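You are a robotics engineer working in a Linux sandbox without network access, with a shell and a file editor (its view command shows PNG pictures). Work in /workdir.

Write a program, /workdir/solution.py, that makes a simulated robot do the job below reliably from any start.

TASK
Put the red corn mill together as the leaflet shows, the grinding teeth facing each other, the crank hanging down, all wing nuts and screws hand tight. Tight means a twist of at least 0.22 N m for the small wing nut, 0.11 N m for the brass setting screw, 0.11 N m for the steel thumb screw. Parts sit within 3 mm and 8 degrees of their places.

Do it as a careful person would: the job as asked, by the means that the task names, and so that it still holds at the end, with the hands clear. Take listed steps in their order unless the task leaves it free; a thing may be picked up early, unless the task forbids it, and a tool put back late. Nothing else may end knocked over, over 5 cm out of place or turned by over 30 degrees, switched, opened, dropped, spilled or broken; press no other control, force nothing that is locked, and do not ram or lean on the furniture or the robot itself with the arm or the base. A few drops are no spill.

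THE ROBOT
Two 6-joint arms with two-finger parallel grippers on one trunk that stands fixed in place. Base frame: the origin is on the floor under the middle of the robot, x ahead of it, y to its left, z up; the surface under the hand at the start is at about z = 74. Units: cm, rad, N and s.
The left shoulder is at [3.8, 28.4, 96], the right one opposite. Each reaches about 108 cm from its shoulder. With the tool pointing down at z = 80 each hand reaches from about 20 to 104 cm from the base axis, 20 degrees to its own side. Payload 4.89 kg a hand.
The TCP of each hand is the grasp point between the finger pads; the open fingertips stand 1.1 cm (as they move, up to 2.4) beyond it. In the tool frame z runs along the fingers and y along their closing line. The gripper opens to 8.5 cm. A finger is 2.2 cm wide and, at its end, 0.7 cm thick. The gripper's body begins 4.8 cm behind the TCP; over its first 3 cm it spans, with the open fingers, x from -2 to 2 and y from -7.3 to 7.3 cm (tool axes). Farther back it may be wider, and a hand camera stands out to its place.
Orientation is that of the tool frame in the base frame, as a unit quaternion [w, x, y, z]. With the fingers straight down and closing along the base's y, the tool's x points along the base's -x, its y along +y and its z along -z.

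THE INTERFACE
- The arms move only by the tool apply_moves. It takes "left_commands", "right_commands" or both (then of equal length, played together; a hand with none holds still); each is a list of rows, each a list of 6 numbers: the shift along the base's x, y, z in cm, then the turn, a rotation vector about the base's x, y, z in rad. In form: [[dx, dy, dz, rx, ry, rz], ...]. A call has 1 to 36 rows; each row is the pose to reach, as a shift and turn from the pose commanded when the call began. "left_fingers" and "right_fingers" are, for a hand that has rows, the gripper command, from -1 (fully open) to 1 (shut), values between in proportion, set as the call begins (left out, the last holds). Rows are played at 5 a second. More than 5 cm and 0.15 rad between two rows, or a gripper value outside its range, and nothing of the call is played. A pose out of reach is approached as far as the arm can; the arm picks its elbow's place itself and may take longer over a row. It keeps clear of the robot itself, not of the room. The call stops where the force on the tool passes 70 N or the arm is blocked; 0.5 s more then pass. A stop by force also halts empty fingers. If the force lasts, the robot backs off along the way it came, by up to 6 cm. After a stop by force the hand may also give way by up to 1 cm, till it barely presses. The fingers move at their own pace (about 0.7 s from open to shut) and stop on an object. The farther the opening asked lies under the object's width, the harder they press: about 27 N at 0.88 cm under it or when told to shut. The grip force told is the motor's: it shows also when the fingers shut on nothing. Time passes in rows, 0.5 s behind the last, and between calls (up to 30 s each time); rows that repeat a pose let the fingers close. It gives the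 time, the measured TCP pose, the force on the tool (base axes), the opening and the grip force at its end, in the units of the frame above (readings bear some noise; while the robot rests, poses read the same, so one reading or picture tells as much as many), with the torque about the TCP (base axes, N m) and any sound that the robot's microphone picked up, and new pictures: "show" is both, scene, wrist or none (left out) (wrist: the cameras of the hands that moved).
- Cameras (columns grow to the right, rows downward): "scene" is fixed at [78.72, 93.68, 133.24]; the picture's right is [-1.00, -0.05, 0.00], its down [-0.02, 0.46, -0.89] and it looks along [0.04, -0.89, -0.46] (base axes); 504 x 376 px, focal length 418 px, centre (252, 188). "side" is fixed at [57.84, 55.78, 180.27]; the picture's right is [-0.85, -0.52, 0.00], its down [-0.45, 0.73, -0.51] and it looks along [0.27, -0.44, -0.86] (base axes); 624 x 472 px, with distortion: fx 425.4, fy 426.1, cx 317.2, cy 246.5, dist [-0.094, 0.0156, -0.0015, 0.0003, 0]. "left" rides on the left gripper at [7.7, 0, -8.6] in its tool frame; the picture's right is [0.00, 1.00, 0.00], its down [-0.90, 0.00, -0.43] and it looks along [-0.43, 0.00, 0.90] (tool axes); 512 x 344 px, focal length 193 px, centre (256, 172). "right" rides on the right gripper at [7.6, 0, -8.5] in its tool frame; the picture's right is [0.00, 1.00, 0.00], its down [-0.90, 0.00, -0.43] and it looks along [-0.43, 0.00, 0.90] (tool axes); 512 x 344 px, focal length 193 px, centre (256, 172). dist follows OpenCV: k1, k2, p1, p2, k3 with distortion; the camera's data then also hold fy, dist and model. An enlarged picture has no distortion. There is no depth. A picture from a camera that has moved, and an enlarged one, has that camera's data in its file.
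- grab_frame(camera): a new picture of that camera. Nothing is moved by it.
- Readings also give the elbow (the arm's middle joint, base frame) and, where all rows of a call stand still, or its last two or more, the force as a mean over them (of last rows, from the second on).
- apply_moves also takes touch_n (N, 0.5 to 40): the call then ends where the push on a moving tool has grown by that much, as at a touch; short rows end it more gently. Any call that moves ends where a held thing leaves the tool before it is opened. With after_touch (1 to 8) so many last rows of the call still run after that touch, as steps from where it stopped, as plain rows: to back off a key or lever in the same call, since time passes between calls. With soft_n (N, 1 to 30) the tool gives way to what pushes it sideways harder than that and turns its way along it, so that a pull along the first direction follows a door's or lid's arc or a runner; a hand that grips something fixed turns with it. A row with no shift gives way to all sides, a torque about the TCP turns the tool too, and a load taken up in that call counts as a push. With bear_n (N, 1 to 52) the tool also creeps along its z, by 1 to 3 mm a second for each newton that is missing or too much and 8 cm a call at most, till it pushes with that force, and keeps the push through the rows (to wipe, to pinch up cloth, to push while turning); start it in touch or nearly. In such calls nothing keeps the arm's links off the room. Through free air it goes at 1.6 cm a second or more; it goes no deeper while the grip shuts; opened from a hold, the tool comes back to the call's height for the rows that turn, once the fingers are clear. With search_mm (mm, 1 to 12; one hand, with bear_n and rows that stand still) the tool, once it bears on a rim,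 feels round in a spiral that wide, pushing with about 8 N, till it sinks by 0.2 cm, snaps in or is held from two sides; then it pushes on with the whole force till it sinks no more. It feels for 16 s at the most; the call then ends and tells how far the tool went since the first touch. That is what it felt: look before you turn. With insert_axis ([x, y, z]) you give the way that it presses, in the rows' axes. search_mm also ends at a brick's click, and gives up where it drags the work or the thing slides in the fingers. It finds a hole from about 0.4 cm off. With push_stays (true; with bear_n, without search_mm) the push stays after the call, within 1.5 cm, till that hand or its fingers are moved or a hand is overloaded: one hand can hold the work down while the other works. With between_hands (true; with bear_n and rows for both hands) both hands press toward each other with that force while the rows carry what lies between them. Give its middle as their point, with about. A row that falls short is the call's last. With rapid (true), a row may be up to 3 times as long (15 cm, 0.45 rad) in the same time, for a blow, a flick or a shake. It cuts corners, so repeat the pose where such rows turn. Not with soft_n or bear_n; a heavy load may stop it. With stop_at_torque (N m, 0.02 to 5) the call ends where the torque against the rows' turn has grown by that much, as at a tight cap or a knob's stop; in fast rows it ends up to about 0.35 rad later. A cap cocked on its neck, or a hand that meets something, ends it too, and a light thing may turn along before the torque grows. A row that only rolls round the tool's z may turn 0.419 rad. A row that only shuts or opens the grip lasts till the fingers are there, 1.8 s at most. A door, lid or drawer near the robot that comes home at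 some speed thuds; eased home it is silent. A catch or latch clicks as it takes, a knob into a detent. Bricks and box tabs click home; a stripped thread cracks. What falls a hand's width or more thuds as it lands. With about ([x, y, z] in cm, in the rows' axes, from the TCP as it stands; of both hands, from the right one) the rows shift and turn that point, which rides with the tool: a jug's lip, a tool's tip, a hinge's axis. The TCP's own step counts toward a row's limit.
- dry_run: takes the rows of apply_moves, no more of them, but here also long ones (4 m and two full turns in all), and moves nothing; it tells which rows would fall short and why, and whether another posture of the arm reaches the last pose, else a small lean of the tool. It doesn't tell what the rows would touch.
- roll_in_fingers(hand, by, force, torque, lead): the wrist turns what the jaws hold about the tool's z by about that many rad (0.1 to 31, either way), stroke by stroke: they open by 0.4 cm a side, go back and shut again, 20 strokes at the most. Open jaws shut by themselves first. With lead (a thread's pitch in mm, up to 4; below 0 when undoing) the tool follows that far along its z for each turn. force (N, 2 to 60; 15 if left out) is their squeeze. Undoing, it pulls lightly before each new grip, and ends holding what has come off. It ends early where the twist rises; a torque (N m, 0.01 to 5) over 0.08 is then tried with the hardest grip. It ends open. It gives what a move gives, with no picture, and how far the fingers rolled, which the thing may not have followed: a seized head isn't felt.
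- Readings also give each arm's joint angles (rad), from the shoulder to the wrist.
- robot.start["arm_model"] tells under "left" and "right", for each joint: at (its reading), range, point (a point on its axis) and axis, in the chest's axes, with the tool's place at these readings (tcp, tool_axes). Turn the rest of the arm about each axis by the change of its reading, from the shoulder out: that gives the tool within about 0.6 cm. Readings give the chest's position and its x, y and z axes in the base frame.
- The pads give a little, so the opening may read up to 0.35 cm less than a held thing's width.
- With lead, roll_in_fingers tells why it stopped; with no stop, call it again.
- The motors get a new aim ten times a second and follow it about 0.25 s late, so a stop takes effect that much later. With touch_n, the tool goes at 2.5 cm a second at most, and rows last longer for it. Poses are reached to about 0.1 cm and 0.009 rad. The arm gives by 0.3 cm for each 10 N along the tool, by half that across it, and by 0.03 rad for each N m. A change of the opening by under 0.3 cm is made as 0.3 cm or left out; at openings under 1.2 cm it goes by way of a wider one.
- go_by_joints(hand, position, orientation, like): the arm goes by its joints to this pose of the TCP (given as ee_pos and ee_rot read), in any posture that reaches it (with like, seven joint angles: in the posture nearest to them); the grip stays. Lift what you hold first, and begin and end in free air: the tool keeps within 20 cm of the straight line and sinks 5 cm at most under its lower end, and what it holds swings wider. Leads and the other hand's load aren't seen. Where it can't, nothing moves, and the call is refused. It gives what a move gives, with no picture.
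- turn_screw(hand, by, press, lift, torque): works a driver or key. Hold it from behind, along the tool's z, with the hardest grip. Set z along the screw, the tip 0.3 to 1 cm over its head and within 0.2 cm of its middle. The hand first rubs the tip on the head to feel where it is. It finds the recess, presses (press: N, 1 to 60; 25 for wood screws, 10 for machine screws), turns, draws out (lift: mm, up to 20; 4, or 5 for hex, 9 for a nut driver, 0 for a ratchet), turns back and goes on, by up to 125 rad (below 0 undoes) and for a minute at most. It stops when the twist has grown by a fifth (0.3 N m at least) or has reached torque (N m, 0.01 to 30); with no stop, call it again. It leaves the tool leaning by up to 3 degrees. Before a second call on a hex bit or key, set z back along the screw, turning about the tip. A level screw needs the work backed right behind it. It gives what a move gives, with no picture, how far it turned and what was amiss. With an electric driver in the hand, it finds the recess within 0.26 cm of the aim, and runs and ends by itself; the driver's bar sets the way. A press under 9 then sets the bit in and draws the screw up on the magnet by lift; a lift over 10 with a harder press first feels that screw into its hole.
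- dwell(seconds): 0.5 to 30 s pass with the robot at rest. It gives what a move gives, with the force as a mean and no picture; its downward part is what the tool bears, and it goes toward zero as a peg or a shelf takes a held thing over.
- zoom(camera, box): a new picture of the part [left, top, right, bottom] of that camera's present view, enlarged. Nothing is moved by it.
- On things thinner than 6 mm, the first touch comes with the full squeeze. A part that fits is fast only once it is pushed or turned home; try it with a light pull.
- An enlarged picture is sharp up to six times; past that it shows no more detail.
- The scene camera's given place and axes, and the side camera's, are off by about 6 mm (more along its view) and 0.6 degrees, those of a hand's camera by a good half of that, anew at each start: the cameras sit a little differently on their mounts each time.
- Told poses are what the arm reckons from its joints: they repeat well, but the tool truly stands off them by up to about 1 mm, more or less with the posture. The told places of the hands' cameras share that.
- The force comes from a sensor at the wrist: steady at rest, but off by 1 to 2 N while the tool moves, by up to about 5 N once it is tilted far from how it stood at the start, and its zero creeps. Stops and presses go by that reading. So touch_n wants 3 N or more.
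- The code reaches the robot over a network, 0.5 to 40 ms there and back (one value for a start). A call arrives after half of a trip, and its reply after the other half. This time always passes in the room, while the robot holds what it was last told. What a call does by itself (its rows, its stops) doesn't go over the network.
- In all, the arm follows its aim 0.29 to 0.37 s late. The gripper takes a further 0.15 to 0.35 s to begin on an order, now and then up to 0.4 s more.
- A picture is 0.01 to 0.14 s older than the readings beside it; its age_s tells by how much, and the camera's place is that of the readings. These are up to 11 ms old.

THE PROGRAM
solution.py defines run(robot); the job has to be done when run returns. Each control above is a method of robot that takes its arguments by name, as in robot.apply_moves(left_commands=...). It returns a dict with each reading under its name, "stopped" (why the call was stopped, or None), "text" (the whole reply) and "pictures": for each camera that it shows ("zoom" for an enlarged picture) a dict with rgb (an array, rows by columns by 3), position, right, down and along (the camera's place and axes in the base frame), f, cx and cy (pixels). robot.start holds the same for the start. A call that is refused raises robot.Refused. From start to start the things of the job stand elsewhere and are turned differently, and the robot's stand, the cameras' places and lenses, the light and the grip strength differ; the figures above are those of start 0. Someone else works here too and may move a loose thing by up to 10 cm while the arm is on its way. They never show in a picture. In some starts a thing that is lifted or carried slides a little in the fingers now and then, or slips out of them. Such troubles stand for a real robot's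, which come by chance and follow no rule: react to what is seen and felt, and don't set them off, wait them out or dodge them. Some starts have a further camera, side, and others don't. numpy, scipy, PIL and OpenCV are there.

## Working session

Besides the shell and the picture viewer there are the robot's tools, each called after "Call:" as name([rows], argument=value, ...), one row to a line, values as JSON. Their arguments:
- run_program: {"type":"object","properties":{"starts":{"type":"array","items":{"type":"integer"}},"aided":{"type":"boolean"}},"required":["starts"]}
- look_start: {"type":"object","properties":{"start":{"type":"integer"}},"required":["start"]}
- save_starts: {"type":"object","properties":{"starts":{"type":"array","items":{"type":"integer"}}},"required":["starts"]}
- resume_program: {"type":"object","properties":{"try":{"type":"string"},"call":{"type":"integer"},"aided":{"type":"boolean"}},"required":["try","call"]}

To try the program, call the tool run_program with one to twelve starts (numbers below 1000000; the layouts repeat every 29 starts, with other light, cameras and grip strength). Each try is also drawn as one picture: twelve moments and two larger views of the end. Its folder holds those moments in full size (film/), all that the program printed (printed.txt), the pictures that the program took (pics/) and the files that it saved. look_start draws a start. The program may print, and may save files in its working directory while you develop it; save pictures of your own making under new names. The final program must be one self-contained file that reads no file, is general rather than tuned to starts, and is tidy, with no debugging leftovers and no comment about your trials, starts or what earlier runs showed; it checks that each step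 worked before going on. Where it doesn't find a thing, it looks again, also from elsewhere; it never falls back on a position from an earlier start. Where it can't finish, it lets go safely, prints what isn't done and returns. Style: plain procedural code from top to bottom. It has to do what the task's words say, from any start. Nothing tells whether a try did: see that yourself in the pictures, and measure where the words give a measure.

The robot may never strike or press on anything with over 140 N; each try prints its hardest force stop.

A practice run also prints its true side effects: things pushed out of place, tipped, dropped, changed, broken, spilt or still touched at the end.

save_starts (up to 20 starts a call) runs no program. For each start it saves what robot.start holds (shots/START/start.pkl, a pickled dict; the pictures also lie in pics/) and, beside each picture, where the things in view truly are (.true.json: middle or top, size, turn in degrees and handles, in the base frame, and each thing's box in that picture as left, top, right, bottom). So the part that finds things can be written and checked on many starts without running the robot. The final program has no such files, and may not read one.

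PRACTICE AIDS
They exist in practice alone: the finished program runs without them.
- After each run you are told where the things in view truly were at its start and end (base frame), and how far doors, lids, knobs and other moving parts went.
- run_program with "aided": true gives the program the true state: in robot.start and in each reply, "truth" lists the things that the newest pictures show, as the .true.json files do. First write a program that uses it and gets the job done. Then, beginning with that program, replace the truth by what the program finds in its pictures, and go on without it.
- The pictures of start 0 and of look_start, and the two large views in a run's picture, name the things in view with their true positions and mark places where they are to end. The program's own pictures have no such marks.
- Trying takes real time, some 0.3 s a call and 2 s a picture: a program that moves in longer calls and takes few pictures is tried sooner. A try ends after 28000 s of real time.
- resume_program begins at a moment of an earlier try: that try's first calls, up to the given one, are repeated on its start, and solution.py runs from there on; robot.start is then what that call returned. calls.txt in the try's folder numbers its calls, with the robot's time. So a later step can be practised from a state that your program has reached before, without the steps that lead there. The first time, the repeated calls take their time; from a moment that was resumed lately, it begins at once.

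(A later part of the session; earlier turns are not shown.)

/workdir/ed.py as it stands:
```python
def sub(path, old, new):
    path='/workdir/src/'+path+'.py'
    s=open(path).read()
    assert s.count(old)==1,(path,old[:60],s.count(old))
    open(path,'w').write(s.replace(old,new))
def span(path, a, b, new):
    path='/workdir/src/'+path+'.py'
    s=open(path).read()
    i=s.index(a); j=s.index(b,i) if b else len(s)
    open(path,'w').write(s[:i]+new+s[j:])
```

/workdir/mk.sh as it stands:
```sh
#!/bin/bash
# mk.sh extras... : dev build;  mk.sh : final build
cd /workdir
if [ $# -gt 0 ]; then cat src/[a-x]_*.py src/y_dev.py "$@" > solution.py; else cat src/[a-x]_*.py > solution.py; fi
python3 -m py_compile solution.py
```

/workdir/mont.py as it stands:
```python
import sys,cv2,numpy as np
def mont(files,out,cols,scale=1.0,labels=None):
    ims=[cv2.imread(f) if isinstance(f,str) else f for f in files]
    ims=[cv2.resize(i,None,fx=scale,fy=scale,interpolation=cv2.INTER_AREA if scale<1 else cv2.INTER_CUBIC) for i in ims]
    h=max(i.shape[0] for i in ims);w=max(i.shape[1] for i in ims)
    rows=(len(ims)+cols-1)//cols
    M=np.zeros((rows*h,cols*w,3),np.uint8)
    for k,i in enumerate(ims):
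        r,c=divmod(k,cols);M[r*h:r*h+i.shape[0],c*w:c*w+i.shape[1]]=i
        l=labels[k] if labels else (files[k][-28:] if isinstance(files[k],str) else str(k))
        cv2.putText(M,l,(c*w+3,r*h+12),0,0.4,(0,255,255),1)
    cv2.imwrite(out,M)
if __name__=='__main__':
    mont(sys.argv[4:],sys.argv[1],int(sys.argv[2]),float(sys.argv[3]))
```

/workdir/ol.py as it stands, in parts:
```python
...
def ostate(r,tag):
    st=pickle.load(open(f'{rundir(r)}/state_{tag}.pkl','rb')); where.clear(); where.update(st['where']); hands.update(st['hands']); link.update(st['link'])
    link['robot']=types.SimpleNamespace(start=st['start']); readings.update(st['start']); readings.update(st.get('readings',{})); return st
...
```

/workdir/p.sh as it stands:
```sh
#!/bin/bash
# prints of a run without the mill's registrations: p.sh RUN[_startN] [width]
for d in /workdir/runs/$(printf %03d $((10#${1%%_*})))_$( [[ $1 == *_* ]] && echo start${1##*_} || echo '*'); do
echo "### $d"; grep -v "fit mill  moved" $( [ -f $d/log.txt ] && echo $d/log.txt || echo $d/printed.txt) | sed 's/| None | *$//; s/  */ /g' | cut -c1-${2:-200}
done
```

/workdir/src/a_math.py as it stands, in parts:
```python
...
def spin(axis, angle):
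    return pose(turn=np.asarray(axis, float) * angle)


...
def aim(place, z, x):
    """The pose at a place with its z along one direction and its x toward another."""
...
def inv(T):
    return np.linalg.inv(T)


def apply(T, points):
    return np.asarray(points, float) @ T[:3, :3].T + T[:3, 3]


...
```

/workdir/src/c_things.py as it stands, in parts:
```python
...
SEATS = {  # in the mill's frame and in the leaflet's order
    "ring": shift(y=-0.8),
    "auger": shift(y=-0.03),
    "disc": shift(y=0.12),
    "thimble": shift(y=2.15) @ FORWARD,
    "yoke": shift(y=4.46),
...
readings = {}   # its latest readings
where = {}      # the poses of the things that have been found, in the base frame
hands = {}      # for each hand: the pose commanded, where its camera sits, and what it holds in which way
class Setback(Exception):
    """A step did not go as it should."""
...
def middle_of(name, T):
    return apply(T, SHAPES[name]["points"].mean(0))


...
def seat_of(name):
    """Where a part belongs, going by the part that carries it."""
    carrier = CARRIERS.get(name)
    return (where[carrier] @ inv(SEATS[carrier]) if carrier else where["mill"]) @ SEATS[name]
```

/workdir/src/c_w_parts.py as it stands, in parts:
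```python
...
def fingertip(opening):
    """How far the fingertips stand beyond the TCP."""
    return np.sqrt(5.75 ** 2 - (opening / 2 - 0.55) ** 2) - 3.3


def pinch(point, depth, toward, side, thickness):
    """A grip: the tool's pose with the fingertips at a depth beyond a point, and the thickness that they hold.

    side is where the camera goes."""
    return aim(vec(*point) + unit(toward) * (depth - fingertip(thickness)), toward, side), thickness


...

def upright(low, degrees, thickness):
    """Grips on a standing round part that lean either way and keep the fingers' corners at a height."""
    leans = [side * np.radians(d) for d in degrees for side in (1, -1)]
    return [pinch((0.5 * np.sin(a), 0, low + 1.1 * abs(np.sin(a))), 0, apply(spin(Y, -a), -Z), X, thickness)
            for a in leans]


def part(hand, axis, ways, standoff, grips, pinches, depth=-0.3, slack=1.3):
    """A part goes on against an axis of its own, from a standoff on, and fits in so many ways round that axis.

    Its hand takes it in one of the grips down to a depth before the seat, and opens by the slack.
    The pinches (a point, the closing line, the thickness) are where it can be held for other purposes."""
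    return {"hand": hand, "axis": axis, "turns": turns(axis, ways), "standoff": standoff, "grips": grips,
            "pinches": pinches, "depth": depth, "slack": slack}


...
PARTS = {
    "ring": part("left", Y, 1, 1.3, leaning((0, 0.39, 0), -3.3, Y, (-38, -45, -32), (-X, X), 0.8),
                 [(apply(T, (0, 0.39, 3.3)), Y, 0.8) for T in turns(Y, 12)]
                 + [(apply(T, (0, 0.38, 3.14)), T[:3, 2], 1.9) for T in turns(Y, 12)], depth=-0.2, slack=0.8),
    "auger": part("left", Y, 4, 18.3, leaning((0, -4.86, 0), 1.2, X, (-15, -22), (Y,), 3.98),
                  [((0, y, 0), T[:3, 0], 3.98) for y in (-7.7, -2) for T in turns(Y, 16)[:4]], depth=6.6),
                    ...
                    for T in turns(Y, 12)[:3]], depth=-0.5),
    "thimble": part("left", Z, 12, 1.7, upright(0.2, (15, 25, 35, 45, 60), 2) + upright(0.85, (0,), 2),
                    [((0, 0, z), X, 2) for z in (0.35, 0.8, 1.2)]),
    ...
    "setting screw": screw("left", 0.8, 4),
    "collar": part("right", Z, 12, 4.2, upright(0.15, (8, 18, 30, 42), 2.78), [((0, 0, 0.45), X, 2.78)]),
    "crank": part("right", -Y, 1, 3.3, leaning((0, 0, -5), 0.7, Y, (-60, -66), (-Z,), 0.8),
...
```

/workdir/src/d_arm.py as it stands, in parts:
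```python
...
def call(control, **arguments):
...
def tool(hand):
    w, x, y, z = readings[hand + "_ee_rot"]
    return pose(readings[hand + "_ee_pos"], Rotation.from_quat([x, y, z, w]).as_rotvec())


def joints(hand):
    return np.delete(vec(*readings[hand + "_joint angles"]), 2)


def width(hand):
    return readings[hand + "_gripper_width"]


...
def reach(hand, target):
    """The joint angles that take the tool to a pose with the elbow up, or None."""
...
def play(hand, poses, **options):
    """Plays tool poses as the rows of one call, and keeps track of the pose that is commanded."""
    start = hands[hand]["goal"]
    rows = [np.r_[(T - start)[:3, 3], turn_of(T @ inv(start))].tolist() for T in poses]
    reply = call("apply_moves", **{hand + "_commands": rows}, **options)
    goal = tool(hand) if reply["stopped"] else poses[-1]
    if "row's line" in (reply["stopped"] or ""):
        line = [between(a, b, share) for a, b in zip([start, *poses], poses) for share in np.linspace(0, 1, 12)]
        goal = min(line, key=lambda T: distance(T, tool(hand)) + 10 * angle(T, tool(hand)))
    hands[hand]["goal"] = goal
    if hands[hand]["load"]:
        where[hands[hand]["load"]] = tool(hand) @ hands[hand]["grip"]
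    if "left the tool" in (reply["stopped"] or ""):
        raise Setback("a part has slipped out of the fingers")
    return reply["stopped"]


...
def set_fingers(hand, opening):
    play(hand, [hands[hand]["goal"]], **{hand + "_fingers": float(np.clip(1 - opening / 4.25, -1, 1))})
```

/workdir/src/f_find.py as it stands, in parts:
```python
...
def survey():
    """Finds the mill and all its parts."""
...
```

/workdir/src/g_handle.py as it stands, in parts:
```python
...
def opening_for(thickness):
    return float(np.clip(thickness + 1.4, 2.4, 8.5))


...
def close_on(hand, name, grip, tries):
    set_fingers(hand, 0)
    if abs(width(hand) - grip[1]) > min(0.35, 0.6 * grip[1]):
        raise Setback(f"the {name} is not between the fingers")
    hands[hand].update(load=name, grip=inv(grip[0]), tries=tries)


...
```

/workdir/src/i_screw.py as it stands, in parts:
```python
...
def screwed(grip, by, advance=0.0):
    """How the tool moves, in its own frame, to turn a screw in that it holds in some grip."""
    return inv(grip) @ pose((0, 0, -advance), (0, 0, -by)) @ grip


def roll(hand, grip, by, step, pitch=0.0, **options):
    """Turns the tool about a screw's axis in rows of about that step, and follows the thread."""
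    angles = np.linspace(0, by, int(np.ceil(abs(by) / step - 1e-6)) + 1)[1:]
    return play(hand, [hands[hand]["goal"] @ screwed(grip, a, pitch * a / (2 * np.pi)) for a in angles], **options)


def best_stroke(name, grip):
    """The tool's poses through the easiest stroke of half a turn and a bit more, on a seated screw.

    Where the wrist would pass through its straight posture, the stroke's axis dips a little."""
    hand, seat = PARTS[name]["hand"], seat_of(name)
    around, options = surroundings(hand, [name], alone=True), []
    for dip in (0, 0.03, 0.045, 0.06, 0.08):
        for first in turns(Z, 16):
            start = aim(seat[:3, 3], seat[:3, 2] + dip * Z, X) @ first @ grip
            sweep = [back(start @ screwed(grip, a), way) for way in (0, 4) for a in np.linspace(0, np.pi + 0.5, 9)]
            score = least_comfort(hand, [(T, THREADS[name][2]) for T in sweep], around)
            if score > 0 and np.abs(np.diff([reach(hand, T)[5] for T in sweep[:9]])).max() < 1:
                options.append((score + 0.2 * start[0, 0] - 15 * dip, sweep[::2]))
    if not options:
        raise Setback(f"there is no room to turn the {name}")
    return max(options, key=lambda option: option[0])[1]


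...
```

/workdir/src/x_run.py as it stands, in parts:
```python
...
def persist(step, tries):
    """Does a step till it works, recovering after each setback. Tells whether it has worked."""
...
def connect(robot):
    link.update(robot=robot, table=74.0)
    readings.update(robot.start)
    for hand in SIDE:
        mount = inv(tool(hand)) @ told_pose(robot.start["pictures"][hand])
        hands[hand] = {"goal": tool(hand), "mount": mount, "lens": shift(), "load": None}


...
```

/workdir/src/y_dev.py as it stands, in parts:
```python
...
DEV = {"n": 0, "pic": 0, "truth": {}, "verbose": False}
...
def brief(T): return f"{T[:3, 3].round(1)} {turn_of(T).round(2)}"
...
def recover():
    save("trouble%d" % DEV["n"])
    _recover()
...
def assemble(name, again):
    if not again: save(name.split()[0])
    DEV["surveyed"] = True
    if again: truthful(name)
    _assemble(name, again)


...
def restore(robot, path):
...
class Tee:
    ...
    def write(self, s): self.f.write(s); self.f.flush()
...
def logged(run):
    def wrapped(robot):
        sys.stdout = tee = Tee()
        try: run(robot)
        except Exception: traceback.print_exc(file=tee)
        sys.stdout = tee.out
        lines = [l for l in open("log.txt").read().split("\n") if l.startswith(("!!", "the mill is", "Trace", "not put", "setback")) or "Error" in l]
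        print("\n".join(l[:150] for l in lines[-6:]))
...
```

```bash
cd /workdir; for s in 10 12 13; do ./p.sh 30_$s 250 | grep -B7 -A14 "^setback"; echo; done; grep -h felt runs/030*/log.txt
```

```text
 felt [0. 0.13 0.13 0.16 0.16]
 #466 fit setting screw off seat [ 0.03 0.03 -0.08] [-0.004 2.901 0.002] moved [ 0.02 -0. -0.02] 0.012 found [0.86 0.83 0.51] [97]
== before collar at call 466 t=1152.4 cpu=387
 #471 fit collar at [78.54 -8.04 75.1 ] moved [-0.19 0.04 0.07] 0.010 found [0.9 0.54] [98]
 #473 fit collar at [78.57 -8.03 75.11] moved [0.03 0.01 0.01] 0.008 found [0.89 0.9 0.56] [99]
 #475 fit collar at [78.6 -8.02 75.15] moved [0.03 0.01 0.04] 0.049 found [0.95 0.6 ] [100]
 #476 close right collar w=0.0 of 2.78 tries 2 grip [-0.8 0.5 2.8] [ 2.81 -0.75 0.75] z [ 0.44 -0.23 -0.87]
setback: the collar is not between the fingers
== before trouble476 at call 476 t=1183.8 cpu=393
 #478 t=1187 r p [77.16 -7.22 78.98] F [0.3, -2.7, -2.3] T [0.25, -0.12, 0.16] w 0.0 21.6 | stopped in row 3 (right hand): the held thing left the tool; the commanded pose is now the measured one
setback: a part has slipped out of the fingers
== before trouble478 at call 478 t=1187.0 cpu=393
 truth [([79.3, -8.4, 75.4], -77.0)]
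 #486 spot collar ['[79.3 -8.5 75. ] [-0. -0. 0.] 0.43', '[65.3 4.8 75.4] [-1.54 0.99 -1.6 ] 0.41', '[66.3 4.7 75.4] [-0.87 -1.39 0.8 ] 0.41'] [0.43, 0.41, 0.41, 0.39, 0.36, 0.33, 0.21, 0.19]
 #491 closest collar [79.3 -8.4 75. ] [ 0.02 -0.02 -0.04]
 #491 fit collar at [79.27 -8.36 75.01] moved [ 0. -0. 0.] 0.000 found [0.78 0.81 0.51] [101]
 truth [([79.3, -8.4, 75.4], -77.0)]
 #495 fit collar at [79.17 -8.45 75.07] moved [-0.11 -0.08 0.06] 0.015 found [0.89 0.54] [103]
 #497 fit collar at [79.18 -8.4 75.07] moved [ 0.01 0.05 -0. ] 0.016 found [0.88 0.85 0.5 ] [104]
 #499 fit collar at [79.15 -8.37 75.06] moved [-0.03 0.03 -0. ] 0.009 found [0.92 0.55] [105]
 #500 close right collar w=2.39 of 2.78 tries 2 grip [-0.9 0. 2.8] [ 0. 2.62 -0. ] z [ 0.51 -0.01 -0.86]
setback: the collar is not between the fingers
== before trouble500 at call 500 t=1248.6 cpu=412
 truth [([79.0, -10.3, 75.4], -75.0)]
 #509 spot collar ['[ 79.1 -10.4 75. ] [ 0. -0. 0.] 0.41', '[ 79.1 -10.3 75.9] [3.03 0.84 0. ] 0.39', '[ 79. -10.2 75.4] [ 0.8 -1.97 2.11] 0.23'] [0.41, 0.39, 0.23, 0.23, 0.21, 0.21, 0.2, 0.2]
 #514 closest collar [ 79. -10.3 75. ] [ 0. -0.01 -0.05]
 #514 fit collar at [ 78.98 -10.32 75.04] moved [ 0. -0. 0.] 0.000 found [0.83 0.95 0.48] [106]
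 truth [([79.0, -10.3, 75.4], -75.0)]
 #518 fit collar at [ 79.09 -10.38 75.13] moved [ 0.11 -0.06 0.09] 0.013 found [0.83 0.54] [108]
 #520 fit collar at [ 79.02 -10.28 75.04] moved [-0.06 0.1 -0.09] 0.008 found [0.81 0.86 0.45] [109]
 #522 fit collar at [ 79.02 -10.28 75.04] moved [0. 0. 0.] 0.000 found [0.4 0. ] [110]
 #523 close right collar w=2.79 of 2.78 tries 2 grip [-1.1 -0.6 2.7] [-0.63 2.34 0.24] z [ 0.59 0.32 -0.74]
 #529 fit collar off seat [ 0.14 -5.49 -0.08] [-0.014 2.091 0.003] moved [-0.04 -0.24 0.16] 0.014 found [0.78 0.83 0.4 ] [112]
 slid [-0. -0. -0.3] [ 0.01 -0.01 -0.01]
 #533 fit collar off seat [ 0.18 -5.27 -0.28] [0.001 2.093 0.01 ] moved [-0.01 0. -0.01] 0.004 found [0.78 0.86 0.41] [114]
 #536 fit collar off seat [-0. -4.14 -0. ] [0.007 2.098 0. ] moved [-0.01 0.01 0. ] 0.006 found [0.77 0.82 0.41] [116]

 #288 fit second wing nut at [87.53 29.71 75.1 ] moved [ 0.03 -0.09 0.02] 0.008 found [0.91 0.48] [72]
 #290 fit second wing nut at [87.51 29.73 75.09] moved [-0.02 0.02 -0.01] 0.002 found [0.91 0.88 0.48] [73]
 #292 fit second wing nut at [87.48 29.72 75.12] moved [-0.03 -0.01 0.03] 0.004 found [0.93 0.55] [74]
 #293 close left second wing nut w=0.45 of 0.45 tries 2 grip [0. 0. 3.6] [3.14 0. 0. ] z [-0. -0. -1.]
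 #299 fit second wing nut off seat [ 0.01 2.17 -0. ] [ 0.015 0.001 -0.003] moved [0.04 0.07 0.04] 0.020 found [0.84 0.66 0.38] [76]
 #302 fit second wing nut off seat [-0.06 1.06 -0.06] [ 0.025 -0.001 -0.007] moved [0.02 0.03 0.02] 0.014 found [0.85 0.7 0.41] [78]
 #305 t=785 l p [91.09 9.62 90.65] F [2.3, 4.1, 2.5] T [0.46, 0.0, -0.52] w 0.45 37.1 | stops so far: 1, the hardest at 70 N stopped in row 6 (left hand): the force on the tool passed its limit at 70 N (the readings are from after the stop); the comm
setback: the second wing nut has not caught its thread
== before trouble306 at call 306 t=787.0 cpu=351
 truth [([79.9, 6.2, 90.5], 180.0), ([91.1, 7.4, 90.5], 180.0)]
 #311 fit second wing nut off seat [-0.02 1.97 0.01] [ 0.016 -0.006 0.011] moved [ 0.11 -0.13 0.04] 0.026 found [0.82 0.68 0.4 ] [80]
 slid [ 0.1 -0. 0.1] [-0.02 0.02 0.01]
 #315 fit second wing nut off seat [-0.03 2.13 0.02] [0.038 0.397 0.012] moved [ 0.04 0.03 -0. ] 0.012 found [0.89 0.69 0.35] [82]
 #318 fit second wing nut off seat [ 0. 1.08 -0.03] [0.037 0.398 0.011] moved [ 0.03 0.01 -0. ] 0.011 found [0.83 0.64 0.36] [84]
 #321 t=827 l p [90.99 9.66 90.8 ] F [4.1, 5.7, 2.0] T [0.39, -0.04, -0.65] w 0.45 36.4 | the left tool went since the first touch: [-0.03, 0.0, 0.0] stops so far: 1, the hardest at 70 N stopped in row 2 (left hand): it sank and bears again, or is he
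 #330 fit second wing nut off seat [-0. 0.63 0.01] [ 0.003 -2.756 -0.007] moved [-0.13 0.03 0.13] 0.044 found [0.92 0.91 0.47] [86]
 felt [0. 0.13 0.15 0.28 0.28 0.35 0.29 0.35 0.43]
 #392 fit second wing nut off seat [ 0. 0.06 -0. ] [-0.004 -3.047 -0.003] moved [ 0. 0.06 -0. ] 0.014 found [0.88 0.89 0.51] [88]
== before setting at call 392 t=1002.6 cpu=379
 #397 fit setting screw at [91.44 24.09 75.33] moved [-0.07 -0.19 0.07] 0.009 found [0.89 0.51] [89]
 #400 fit setting screw at [91.43 24.17 75.28] moved [-0.01 0.08 -0.05] 0.005 found [0.83 0.82 0.49] [90]
 #402 fit setting screw at [91.42 24.18 75.26] moved [-0.01 0.01 -0.01] 0.006 found [0.81 0.58] [91]

 truth [([80.5, 34.9, 79.0], 90.0)]
== before ring at call 52 t=124.7 cpu=200
 #55 fit ring at [80.56 34.44 79.02] moved [ 0.02 -0.04 0. ] 0.010 found [0.9 0.37] [12]
 #58 fit ring at [80.56 34.44 79.01] moved [-0. 0.01 -0.01] 0.001 found [0.89 0.87 0.45] [13]
 #60 fit ring at [80.56 34.43 79. ] moved [ 0. -0.01 -0.01] 0.003 found [0.89 0.54] [14]
 #61 close left ring w=0.8 of 0.8 tries 2 grip [-3.5 0.4 4.5] [0. 2.48 0. ] z [ 0.62 0.01 -0.78]
 #62 t=171 l p [76.94 34.77 87.32] F [0.4, -1.7, 0.5] T [0.19, 0.07, 0.24] w 0.0 33.1 | stopped in row 7 (left hand): the held thing left the tool; the commanded pose is now the measured one
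setback: a part has slipped out of the fingers
== before trouble62 at call 62 t=171.1 cpu=208
 truth [([80.5, 34.9, 79.0], 90.0)]
 #72 spot ring ['[80.6 35.2 79. ] [ 0. 0.01 -3.14] 0.38', '[80.5 34.4 79.1] [ 0. -0. 0.] 0.37', '[81.1 36. 77.9] [ 0. -0. -0.01] 0.26'] [0.38, 0.37, 0.26, 0.26, 0.25, 0.24, 0.21, 0.18]
 #78 closest ring [80.6 34.4 79. ] [-0. 0.04 -0.01]
 #78 fit ring at [80.55 34.45 79.02] moved [ 0. 0. -0.] 0.000 found [0.85 0.88 0.4 ] [15]
 truth [([80.5, 34.9, 79.0], 90.0)]
 #81 fit ring at [80.56 34.44 79.01] moved [ 0.01 -0.01 -0.01] 0.009 found [0.9 0.38] [17]
 #84 fit ring at [80.55 34.43 78.99] moved [-0.01 -0.01 -0.01] 0.002 found [0.91 0.88 0.43] [18]
 #86 fit ring at [80.56 34.42 79.02] moved [ 0. -0.01 0.03] 0.002 found [0.9 0.55] [19]
 #87 close left ring w=0.8 of 0.8 tries 2 grip [-3.5 0.4 4.5] [0. 2.48 0. ] z [ 0.59 0. -0.81]
 #92 fit ring off seat [-0.02 2.32 -0.02] [ 0.005 -0.007 0.002] moved [-0.04 -0.07 0.07] 0.010 found [0.91 0.88 0.44] [21]
 #95 fit ring off seat [0.05 1.3 0.01] [-0. 0.006 0.004] moved [-0.01 -0.07 0.06] 0.007 found [0.9 0.96 0.43] [23]
 #102 fit ring off seat [ 0.01 0.01 -0.09] [0.002 0.003 0.003] moved [-0.04 -0.04 -0.07] 0.006 found [0.97 0.95 0.51] [25]
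== before auger at call 102 t=264.9 cpu=242
--
 #688 fit hopper off seat [-0.01 0.02 0.11] [-0.003 -0.005 1.526] moved [-0.17 -0.02 -0.03] 0.046 found [0.88 0.81 0.39] [151]
== before cover at call 688 t=1720.9 cpu=490
 #692 fit cover at [ 98.8 -36.94 73.99] moved [-0.07 0.06 0.09] 0.020 found [0.74 0.34] [152]
 #694 fit cover at [ 98.8 -36.93 74.02] moved [0. 0.01 0.02] 0.004 found [0.72 0.85 0.38] [153]
 #696 fit cover at [ 98.81 -36.93 74.02] moved [ 0.01 -0. 0. ] 0.038 found [0.81 0.42] [154]
 #697 close right cover w=2.59 of 2.5 tries 2 grip [-1.2 0.7 4.5] [ 0.66 2.46 -0.21] z [ 0.5 -0.28 -0.82]
 #699 t=1755 r p [ 95.12 -23.8 101.69] F [-0.9, 0.2, 1.2] T [0.01, -0.03, -0.01] w 0.0 33.1 | heard: thud stopped in row 10 (right hand): the held thing left the tool; the commanded pose is now the measured one
setback: a part has slipped out of the fingers
== before trouble699 at call 699 t=1754.8 cpu=497
 truth [([97.6, -26.3, 76.0], -34.0)]
 #707 spot cover ['[ 97.5 -26.3 74. ] [ 0. -0. -0.] 0.41', '[ 88.5 -20.9 81.2] [-1.46 0.72 -0.87] 0.23', '[ 87.5 -19.3 80.3] [-1.47 0.71 -0.85] 0.18'] [0.41, 0.23, 0.18, 0.16, 0.14, 0.13, 0.12, 0.1]
 #712 closest cover [ 97.6 -26.3 74. ] [-0. 0. 0.05]
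 #712 fit cover at [ 97.56 -26.29 74.02] moved [ 0. -0. 0.] 0.000 found [0.78 0.87 0.41] [155]
 truth [([97.6, -26.3, 76.0], -34.0)]
 #715 fit cover at [ 97.57 -26.31 74.04] moved [ 0.01 -0.01 0.02] 0.003 found [0.84 0.43] [157]
 #717 fit cover at [ 97.55 -26.3 74.03] moved [-0.02 0.01 -0.01] 0.006 found [0.86 0.73 0.38] [158]
 #719 fit cover at [ 97.52 -26.29 74.01] moved [-0.04 0.01 -0.02] 0.045 found [0.7 0.36] [159]
 #720 close right cover w=2.55 of 2.5 tries 2 grip [-0.7 -1.2 4.5] [-1.29 2.24 0.41] z [ 0.26 0.51 -0.82]
 #725 fit cover off seat [-0.05 0.08 2.59] [-0.003 0.001 -1.086] moved [-0.08 0.02 -0.02] 0.005 found [0.71 0.91 0.41] [161]
 #728 fit cover off seat [-0.08 0.01 1.67] [ 0.007 -0.001 -1.097] moved [-0.07 0.02 -0.03] 0.005 found [0.72 0.9 0.42] [163]
 #735 fit cover off seat [-0.1 -0.03 -0.02] [ 0.003 0.003 -1.105] moved [-0.07 0.05 -0. ] 0.016 found [0.69 0.84 0.36] [165]
the mill is put together

  felt [0.   0.21 0.21 0.23 0.32 0.31 0.41 0.38]
  felt [0.   0.22 0.26 0.27 0.28 0.28 0.37 0.27 0.4  0.42]
  felt [0.   0.13 0.13 0.16 0.16]
  felt [0.   0.01 0.13 0.13 0.16 0.17]
  felt [0.   0.18 0.24 0.27 0.33 0.28 0.35 0.37]
  felt [0.   0.13 0.15 0.28 0.28 0.35 0.29 0.35 0.43]
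  felt [0.   0.15 0.11 0.15 0.19 0.18]
  felt [0.   0.01 0.12 0.15 0.16 0.17 0.19]
  felt [0.   0.14 0.23 0.28 0.3  0.31 0.37 0.38]
  felt [0.   0.11 0.17 0.16 0.21 0.19 0.28 0.33 0.3  0.27 0.44 0.31 0.48]
  felt [0.   0.12 0.13 0.13 0.18 0.18]
  felt [0.   0.03 0.12 0.13 0.16 0.17]
  felt [0.   0.16 0.2  0.31 0.26 0.31 0.37 0.38]
  felt [0.   0.21 0.17 0.18 0.3  0.31 0.34 0.38]
  felt [0.   0.15 0.14 0.18 0.17]
  felt [0.   0.03 0.12 0.13 0.16 0.17]
```

```bash
cd /workdir; cat > t7.py <<'E'
exec(open('/workdir/ol.py').read())
ostate((30,12),'trouble306')
name='second wing nut';hand='left'
print(joints(hand), brief(tool(hand)), brief(hands[hand]['grip']))
g=inv(hands[hand]['grip'])
sw=best_stroke(name,g)
for T in sw[:5]: print(reach(hand,T), T[:3,2])
print()
seat=seat_of(name)
for dip in (0,0.03,0.06,0.08):
    start = aim(seat[:3, 3], seat[:3, 2] + dip * Z, X) @ g
    for a in np.linspace(0,np.pi,7): print(dip, reach(hand,start@screwed(g,a)))
E
python3 t7.py; grep -n "#30[3-6]" runs/030_start12/log.txt | cut -c1-500; cd runs/030_start10;  python3 /workdir/mont.py /workdir/v/a.png 3 1 fit099.png fit100.png fit105.png fit108.png fit109.png fit110.png
```

```text
[-0.068  1.328  0.387  0.604  0.082  1.531] [91.  10.2 90.7] [ 1.57 -0.41  0.38] [ 0.  -0.   3.6] [3.14 0.   0.  ]
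[-0.052  1.299  0.46   0.713  0.06   2.096] [-0.   -1.   -0.03]
[-0.052  1.299  0.46   0.713  0.06   1.185] [-0.   -1.   -0.03]
[-0.052  1.299  0.46   0.713  0.06   0.275] [-0.   -1.   -0.03]
[-0.052  1.299  0.46   0.713  0.06  -0.635] [-0.   -1.   -0.03]
[-0.052  1.299  0.46   0.713  0.06  -1.546] [-0.   -1.   -0.03]

0 None
0 None
0 None
0 None
0 None
0 None
0 None
0.03 [-0.052  1.299  0.46   0.713  0.06   2.096]
0.03 [-0.052  1.299  0.46   0.713  0.06   1.572]
0.03 [-0.052  1.299  0.46   0.713  0.06   1.049]
0.03 [-0.052  1.299  0.46   0.713  0.06   0.525]
0.03 [-0.052  1.299  0.46   0.713  0.06   0.001]
0.03 [-0.052  1.299  0.46   0.713  0.06  -0.522]
0.03 [-0.052  1.299  0.46   0.713  0.06  -1.046]
0.06 [-0.052  1.205  0.687  1.182  0.08   2.43 ]
0.06 [-0.052  1.205  0.687  1.182  0.08   1.907]
0.06 [-0.052  1.205  0.687  1.182  0.08   1.383]
0.06 [-0.052  1.205  0.687  1.182  0.08   0.859]
0.06 [-0.052  1.205  0.687  1.182  0.08   0.336]
0.06 [-0.052  1.205  0.687  1.182  0.08  -0.188]
0.06 [-0.052  1.205  0.687  1.182  0.08  -0.711]
0.08 [-0.051  1.184  0.746  1.361  0.095  2.57 ]
0.08 [-0.051  1.184  0.746  1.361  0.095  2.047]
0.08 [-0.051  1.184  0.746  1.361  0.095  1.523]
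0.08 [-0.051  1.184  0.746  1.361  0.095  1.   ]
0.08 [-0.051  1.184  0.746  1.361  0.095  0.476]
0.08 [-0.051  1.184  0.746  1.361  0.095 -0.048]
0.08 [-0.051  1.184  0.746  1.361  0.095 -0.571]
135:  #305 t=785 l p [91.09  9.62 90.65] F [2.3, 4.1, 2.5] T [0.46, 0.0, -0.52] w 0.45 37.1 | stops so far: 1, the hardest at 70 N stopped in row 6 (left hand): the force on the tool passed its limit at 70 N (the readings are from after the stop); the commanded pose is now the measured one
```

View /workdir/v/a.png

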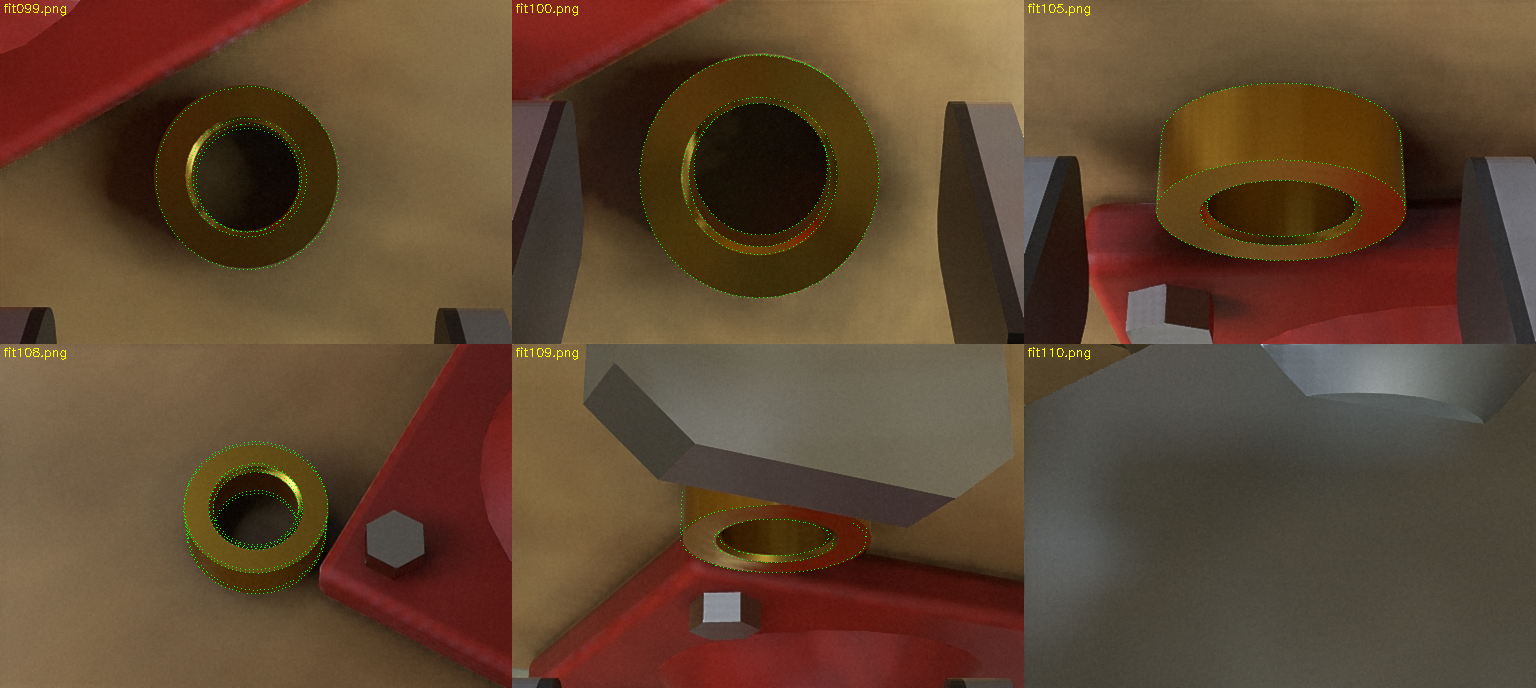

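```bash
cd /workdir; cat > x3.py <<'E'
def run(robot):
    restore(robot, "/workdir/runs/030_start12/state_trouble306.pkl")
    hand, name = "left", "second wing nut"
    print(robot.start["text"][:900])
    hands[hand]["goal"] = tool(hand)
    def show(): print(DEV["n"], tool(hand)[:3, 3], tool(hand)[:3, 2], joints(hand), readings["left_force"], readings["left_torque"], width(hand))
    show()
    for k in range(8):
        print(roll(hand, inv(hands[hand]["grip"]), 0.26, 0.13, 0.26, stop_at_torque=0.3)); show()
    call("zoom", camera="right", box=[190, 100, 330, 194])
run = logged(run)
E
./mk.sh x3.py; sed -n 300,307p runs/030_start12/calls.txt
```

```text
300 776.4 s apply_moves
301 776.4 s zoom
302 778.0 s zoom
303 782.0 s apply_moves
304 783.6 s apply_moves
305 785.3 s apply_moves
306 787.0 s apply_moves
307 789.0 s dwell
```

Call:
resume_program(try="030_start12", call=304, aided=true)

```text
start 12: the program ran to its end; ended at 793 s after 9 calls; force stops 0; side effects: pm nut is still touched; picture: runs/031_start12/film.png
truly, at the start (base frame, cm): notched grinding ring middle [80.5, 34.9, 79.0], turned 90.0 degrees; feed auger middle [70.2, 27.4, 77.8], turned 0.0 degrees; hubbed grinding disc middle [80.5, 28.6, 79.1], turned 90.0 degrees; brass thrust thimble middle [77.3, -1.4, 75.8], turned -116.0 degrees; bridge yoke middle [84.0, 20.2, 76.1], turned 91.0 degrees; brass shaft collar middle [71.6, -1.1, 75.4], turned -99.0 degrees; mill crank middle [72.0, -30.8, 75.4], turned -97.0 degrees; arched plate guard middle [70.5, 5.0, 77.6], turned -90.0 degrees; funnel hopper middle [72.0, -46.3, 79.4], turned -84.0 degrees; wooden hopper cover middle [96.0, -38.3, 76.0], turned -76.0 degrees; small wing nut middle [87.8, 35.4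, 75.9], turned -82.0 degrees; small wing nut middle [87.5, 29.7, 75.9], turned -73.0 degrees; brass setting screw middle [91.5, 24.2, 77.2], turned -90.0 degrees; steel thumb screw middle [70.5, -14.5, 77.2], turned -90.0 degrees
truly, at the end (base frame, cm): notched grinding ring middle [85.5, -0.1, 90.4], turned 90.0 degrees; feed auger middle [85.5, -6.6, 90.4], turned 125.0 degrees; hubbed grinding disc middle [85.5, 1.4, 90.4], turned 126.0 degrees; brass thrust thimble middle [85.5, 3.3, 90.4], turned 0.0 degrees; bridge yoke middle [85.5, 5.0, 90.4], turned -174.0 degrees; brass shaft collar middle [71.6, -1.1, 75.4], turned -99.0 degrees; mill crank middle [72.0, -30.8, 75.4], turned -97.0 degrees; arched plate guard middle [70.5, 5.0, 77.6], turned -90.0 degrees; funnel hopper middle [72.0, -46.3, 79.4], turned -84.0 degrees; wooden hopper cover middle [96.0, -38.3, 76.0], turned -76.0 degrees; small wing nut middle [79.9, 6.2, 90.5], turned 180.0 degrees; small wing nut middle [91.1, 6.8, 90.5], turned 0.0 degrees; brass setting screw middle [91.5, 24.2, 77.2], turned -90.0 degrees; steel thumb screw middle [70.5, -14.5, 77.2], turned -90.0 degrees; corn mill leaflet middle [109.0, 34.6, 87.3], turned -82.0 degrees
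```

```bash
cd /workdir; ./p.sh 31 330 | grep -v "^right\|^chest\|^truth"
```

```text
### /workdir/runs/031_start12
time_s: 783.6
left_ee_pos: [91.07, 9.46, 90.68]
left_ee_rot: [0.695, 0.719, 0.002, -0.005]
left_force: [2.9, 1.9, 0.7]
left_torque: [0.57, -0.05, -0.66]
left_gripper_width: 0.45
left_finger_force: 36.8
left_joint angles: [-0.059, 1.332, 0.0, 0.382, 0.604, 0.073, 2.04]
left_elbow: [47.31, 43.8, 106.0]
left joints allow a turn about the tool's z of: [5.236, -1.047]
stopped in row 5 (left hand): the force on the tool changed by as much as was asked; the commanded pose now lies on the row's line, 
306 [91.07 9.46 90.68] [-0.004 -0.999 -0.034] [-0.059 1.332 0.382 0.604 0.073 2.04 ] [2.9, 1.9, 0.7] [0.57, -0.05, -0.66] 0.45
None
307 [91.09 9.63 90.69] [-0.003 -0.999 -0.033] [-0.061 1.316 0.417 0.644 0.072 1.803] [2.6, 4.6, -0.5] [0.52, -0.04, -0.73] 0.45
None
308 [91.14 9.5 90.68] [-0.001 -1. -0.028] [-0.059 1.342 0.36 0.571 0.068 1.501] [4.6, 2.6, -2.3] [0.56, -0.03, -0.51] 0.45
None
309 [91.14 9.54 90.69] [-0.001 -1. -0.027] [-0.061 1.361 0.319 0.52 0.068 1.211] [3.4, 2.7, 1.2] [0.48, 0.0, -0.51] 0.45
None
310 [91.13 9.53 90.7 ] [-0.002 -1. -0.029] [-0.061 1.351 0.34 0.545 0.068 0.965] [5.1, 2.5, 1.0] [0.46, -0.02, -0.61] 0.45
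None
311 [91.13 9.53 90.71] [-0.003 -1. -0.029] [-0.061 1.351 0.34 0.548 0.07 0.71 ] [3.5, 4.9, -0.1] [0.42, -0.01, -0.5] 0.45
None
312 [91.13 9.52 90.71] [-0.011 -0.999 -0.031] [-0.059 1.367 0.307 0.527 0.077 0.447] [3.0, 4.9, -1.4] [0.49, 0.0, -0.62] 0.45
None
313 [91.13 9.52 90.72] [-0.013 -0.999 -0.035] [-0.059 1.361 0.316 0.545 0.08 0.199] [1.0, 3.1, -1.8] [0.63, 0.0, -0.71] 0.45
None
314 [91.12 9.51 90.72] [-0.011 -0.999 -0.038] [-0.059 1.328 0.389 0.639 0.082 -0.007] [1.2, 1.8, -2.3] [0.63, 0.01, -0.67] 0.45
```

```bash
cd /workdir; python3 - <<'E'
import sys; sys.path.insert(0,'/workdir')
from ed import *
sub('i_screw','score + 0.2 * start[0, 0] - 15 * dip','score + 0.2 * start[0, 0] - 6 * dip')
sub('i_screw','Where the wrist would pass through its straight posture, the stroke\'s axis dips a little.','Where the wrist and the elbow would be nearly straight, the stroke\'s axis dips a little.')
span('c_w_parts','def upright(','def part(','''def upright(low, degrees, thickness):
    """Grips on a standing round part that lean either way, with the fingers' lower corners beside it at a height."""
    grips = []
    for a in np.radians(degrees):
        beside = min(1.1 * np.cos(a), 0.2 / max(np.tan(a), 0.01))
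        grip = pinch((1.1 * np.cos(a) - beside, 0, low + 1.1 * np.sin(a)), 0, apply(spin(Y, -a), -Z), X, thickness)
        grips += [grip, (spin(Z, np.pi) @ grip[0] @ spin(Z, np.pi), thickness)]
    return grips


''')
sub('c_w_parts','upright(0.15, (8, 18, 30, 42), 2.78)','upright(0.08, (8, 18, 30, 42), 2.78)')
sub('c_w_parts','upright(0.85, (0,), 2)','upright(0.85, (0,), 2)[:1]')
sub('d_arm','''        where[hands[hand]["load"]] = tool(hand) @ hands[hand]["grip"]
    if "left the tool" in (reply["stopped"] or ""):
        raise Setback("a part has slipped out of the fingers")
''','''        where[hands[hand]["load"]] = tool(hand) @ hands[hand]["grip"]
        if "left the tool" in (reply["stopped"] or ""):
            raise Setback(f"the {hands[hand]['load']} has slipped out of the fingers")
''')
sub('g_handle','''0.6 * grip[1]):
        raise''','''0.6 * grip[1]):
        set_fingers(hand, opening_for(grip[1]))
        raise''')
E
cat > xd.py <<'E'
# forced drops: every part is dropped once on its way (development only)
DROP = {"left": {}, "rng": None}
_follow = follow
def follow(hand, way):
    name = hands[hand]["load"]
    if name and DROP["left"].get(name, 0) > 0 and hands[hand]["tries"] > 0:
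        DROP["left"][name] -= 1
        k = max(1, int(DROP["rng"].uniform(0.05, 1.05) * len(way[0])))
        _follow(hand, (way[0][:k], way[1][:k]))
        print(f"  DROP {name} at", middle_of(name, where[name]).round(1))
        hands[hand]["load"] = None
        w = width(hand); set_fingers(hand, w + 1.0); play(hand, [hands[hand]["goal"]]); set_fingers(hand, 0)
        hands[hand]["load"] = name
        raise Setback("forced drop")
    _follow(hand, way)
def drop_run(robot, names=None, todo=None):
    DROP["rng"] = np.random.default_rng(int(robot.start["left_ee_pos"][0] * 1000) + DROP.get("seed", 0))
    DROP["left"] = {n: 1 for n in (SEATS if names is None else names)}
    if todo is None:
        connect(robot); survey()
    failed = []
    for name in todo or SEATS:
        n0 = DEV["n"]; t0 = time.time()
        ok = persist(lambda again: assemble(name, again or DROP.pop("again", False)), 10)
        print(f"RESULT {name} {'ok' if ok else 'FAILED'} calls {DEV['n'] - n0} real {time.time() - t0:.0f}")
        if not ok:
            failed.append(name); persist(lambda _: recover(), 1); persist(clear_away, 3)
            if name in ("auger", "yoke", "crank", "hopper"): break
    persist(clear_away, 3)
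    print("!! failed:", failed)
def run(robot): drop_run(robot)
run = logged(run)
E
python3 - <<'E'
s=open('/workdir/src/y_dev.py').read()
s=s.replace('if l.startswith(("!!", "the mill is", "Trace", "not put", "setback"))','if l.startswith(("!!", "the mill is", "Trace", "not put", "setback")) and "forced" not in l')
open('/workdir/src/y_dev.py','w').write(s)
E
./mk.sh xd.py; python3 - <<'E'
exec(open('/workdir/ol.py').read())
for T,t in PARTS['collar']['grips']+PARTS['thimble']['grips']:
    print(brief(T), T[:3,0].round(2), [apply(T,(x,0,fingertip(t))).round(2)[[0,2]] for x in (-1.1,1.1)])
E
```

```text
[-0.3  0.   2.6] [3.13 0.   0.22] [0.99 0.   0.14] [array([-1.09,  0.08]), array([1.09, 0.39])]
[ 0.3 -0.   2.6] [-3.13 -0.    0.22] [ 0.99  0.   -0.14] [array([-1.09,  0.39]), array([1.09, 0.08])]
[-0.3  0.   2.7] [3.1  0.   0.49] [0.95 0.   0.31] [array([-0.62,  0.08]), array([1.48, 0.76])]
[ 0.3 -0.   2.7] [-3.1  -0.    0.49] [ 0.95  0.   -0.31] [array([-1.48,  0.76]), array([0.62, 0.08])]
[-0.6  0.   2.7] [3.03 0.   0.81] [0.87 0.   0.5 ] [array([-0.35,  0.08]), array([1.56, 1.18])]
[ 0.6 -0.   2.7] [-3.03 -0.    0.81] [ 0.87  0.   -0.5 ] [array([-1.56,  1.18]), array([0.35, 0.08])]
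[-1.   0.   2.6] [2.93 0.   1.13] [0.74 0.   0.67] [array([-0.22,  0.08]), array([1.41, 1.55])]
[ 1.  -0.   2.6] [-2.93 -0.    1.13] [ 0.74  0.   -0.67] [array([-1.41,  1.55]), array([0.22, 0.08])]
[-0.3  0.   2.8] [3.11 0.   0.41] [0.97 0.   0.26] [array([-0.75,  0.2 ]), array([1.38, 0.77])]
[ 0.3 -0.   2.8] [-3.11 -0.    0.41] [ 0.97  0.   -0.26] [array([-1.38,  0.77]), array([0.75, 0.2 ])]
[-0.5  0.   2.9] [3.07 0.   0.68] [0.91 0.   0.42] [array([-0.43,  0.2 ]), array([1.56, 1.13])]
[ 0.5 -0.   2.9] [-3.07 -0.    0.68] [ 0.91  0.   -0.42] [array([-1.56,  1.13]), array([0.43, 0.2 ])]
[-0.8  0.   2.8] [3.   0.   0.94] [0.82 0.   0.57] [array([-0.29,  0.2 ]), array([1.52, 1.46])]
[ 0.8 -0.   2.8] [-3.   -0.    0.94] [ 0.82  0.   -0.57] [array([-1.52,  1.46]), array([0.29, 0.2 ])]
[-1.1  0.   2.7] [2.9 0.  1.2] [0.71 0.   0.71] [array([-0.2,  0.2]), array([1.36, 1.76])]
[ 1.1 -0.   2.7] [-2.9 -0.   1.2] [ 0.71  0.   -0.71] [array([-1.36,  1.76]), array([0.2, 0.2])]
[-1.7  0.   2.4] [2.72 0.   1.57] [0.5  0.   0.87] [array([-0.12,  0.2 ]), array([0.98, 2.11])]
[ 1.7 -0.   2.4] [-2.72 -0.    1.57] [ 0.5   0.   -0.87] [array([-0.98,  2.11]), array([0.12, 0.2 ])]
[0.  0.  3.3] [3.14 0.   0.  ] [1. 0. 0.] [array([-1.1 ,  0.85]), array([1.1 , 0.85])]
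```

Call:
run_program(starts=[14,1], aided=true)

```text
start 14: the program ran to its end; ended at 5617 s after 1944 calls; force stops 0; side effects: none; picture: runs/032_start14/film.png
truly, at the start (base frame, cm): notched grinding ring middle [80.5, 34.9, 79.0], turned 90.0 degrees; feed auger middle [70.2, 27.4, 77.8], turned 0.0 degrees; hubbed grinding disc middle [80.5, 28.6, 79.1], turned 90.0 degrees; brass thrust thimble middle [78.5, -9.9, 75.8], turned -61.0 degrees; bridge yoke middle [80.7, 23.3, 76.1], turned 88.0 degrees; brass shaft collar middle [75.9, -2.5, 75.4], turned -100.0 degrees; mill crank middle [70.7, -25.7, 75.4], turned -96.0 degrees; arched plate guard middle [70.5, 5.0, 77.6], turned -90.0 degrees; funnel hopper middle [72.3, -44.9, 79.4], turned -121.0 degrees; wooden hopper cover middle [100.1, -26.5, 76.0], turned -103.0 degrees; small wing nut middle [87.4, 36.5, 75.9], turned -86.0 degrees; small wing nut middle [90.1, 30.8, 75.9], turned -81.0 degrees; brass setting screw middle [91.5, 24.2, 77.2], turned -90.0 degrees; steel thumb screw middle [70.5, -14.5, 77.2], turned -90.0 degrees
truly, at the end (base frame, cm): notched grinding ring middle [85.5, -0.1, 90.4], turned 90.0 degrees; feed auger middle [85.5, -6.6, 90.4], turned 180.0 degrees; hubbed grinding disc middle [85.5, 1.4, 90.4], turned -179.0 degrees; brass thrust thimble middle [79.4, 44.8, 75.0], turned 93.0 degrees; bridge yoke middle [85.5, 5.4, 90.4], turned -91.0 degrees; brass shaft collar middle [85.5, -13.8, 90.4], turned 0.0 degrees; mill crank middle [81.7, 37.7, 76.6], turned -30.0 degrees; arched plate guard middle [70.5, 5.0, 77.6], turned -90.0 degrees; funnel hopper middle [72.3, -44.9, 79.4], turned -121.0 degrees; wooden hopper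 cover middle [101.2, -26.6, 76.0], turned -107.0 degrees; small wing nut middle [102.9, -9.1, 74.6], turned 68.0 degrees; small wing nut middle [84.1, 32.6, 75.6], turned 33.0 degrees; brass setting screw middle [85.5, 6.6, 90.4], turned 179.0 degrees; steel thumb screw middle [70.5, -14.5, 77.2], turned -90.0 degrees
setback: there is no room to take the crank
setback: there is no room to take the crank
setback: there is no room to take the crank
setback: there is no room to take the crank
setback: there is no room to take the crank
!! failed: ['thimble', 'first wing nut', 'second wing nut', 'crank']

start 1: the program ran to its end; ended at 7650 s after 3234 calls; force stops 1, the hardest at 88 N; side effects: none; picture: runs/032_start1/film.png
truly, at the start (base frame, cm): notched grinding ring middle [80.5, 34.9, 79.0], turned 90.0 degrees; feed auger middle [70.2, 27.4, 77.8], turned 0.0 degrees; hubbed grinding disc middle [80.5, 28.6, 79.1], turned 90.0 degrees; brass thrust thimble middle [77.8, -3.9, 75.8], turned -126.0 degrees; bridge yoke middle [82.6, 22.9, 76.1], turned 87.0 degrees; brass shaft collar middle [70.5, -7.9, 75.4], turned -93.0 degrees; mill crank middle [70.9, -27.2, 75.4], turned -102.0 degrees; arched plate guard middle [70.5, 5.0, 77.6], turned -90.0 degrees; funnel hopper middle [70.0, -47.8, 79.4], turned -68.0 degrees; wooden hopper cover middle [98.0, -36.1, 76.0], turned -58.0 degrees; small wing nut middle [87.6, 36.5, 75.9], turned -76.0 degrees; small wing nut middle [90.2, 31.2, 75.9], turned -95.0 degrees; brass setting screw middle [91.5, 24.2, 77.2], turned -90.0 degrees; steel thumb screw middle [70.5, -14.5, 77.2], turned -90.0 degrees
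truly, at the end (base frame, cm): 
setback: there is no room to take the hopper
setback: there is no room to take the hopper
setback: there is no room to take the hopper
setback: there is no room to take the hopper
setback: there is no room to take the hopper
!! failed: ['disc', 'thimble', 'second wing nut', 'guard', 'hopper']
```

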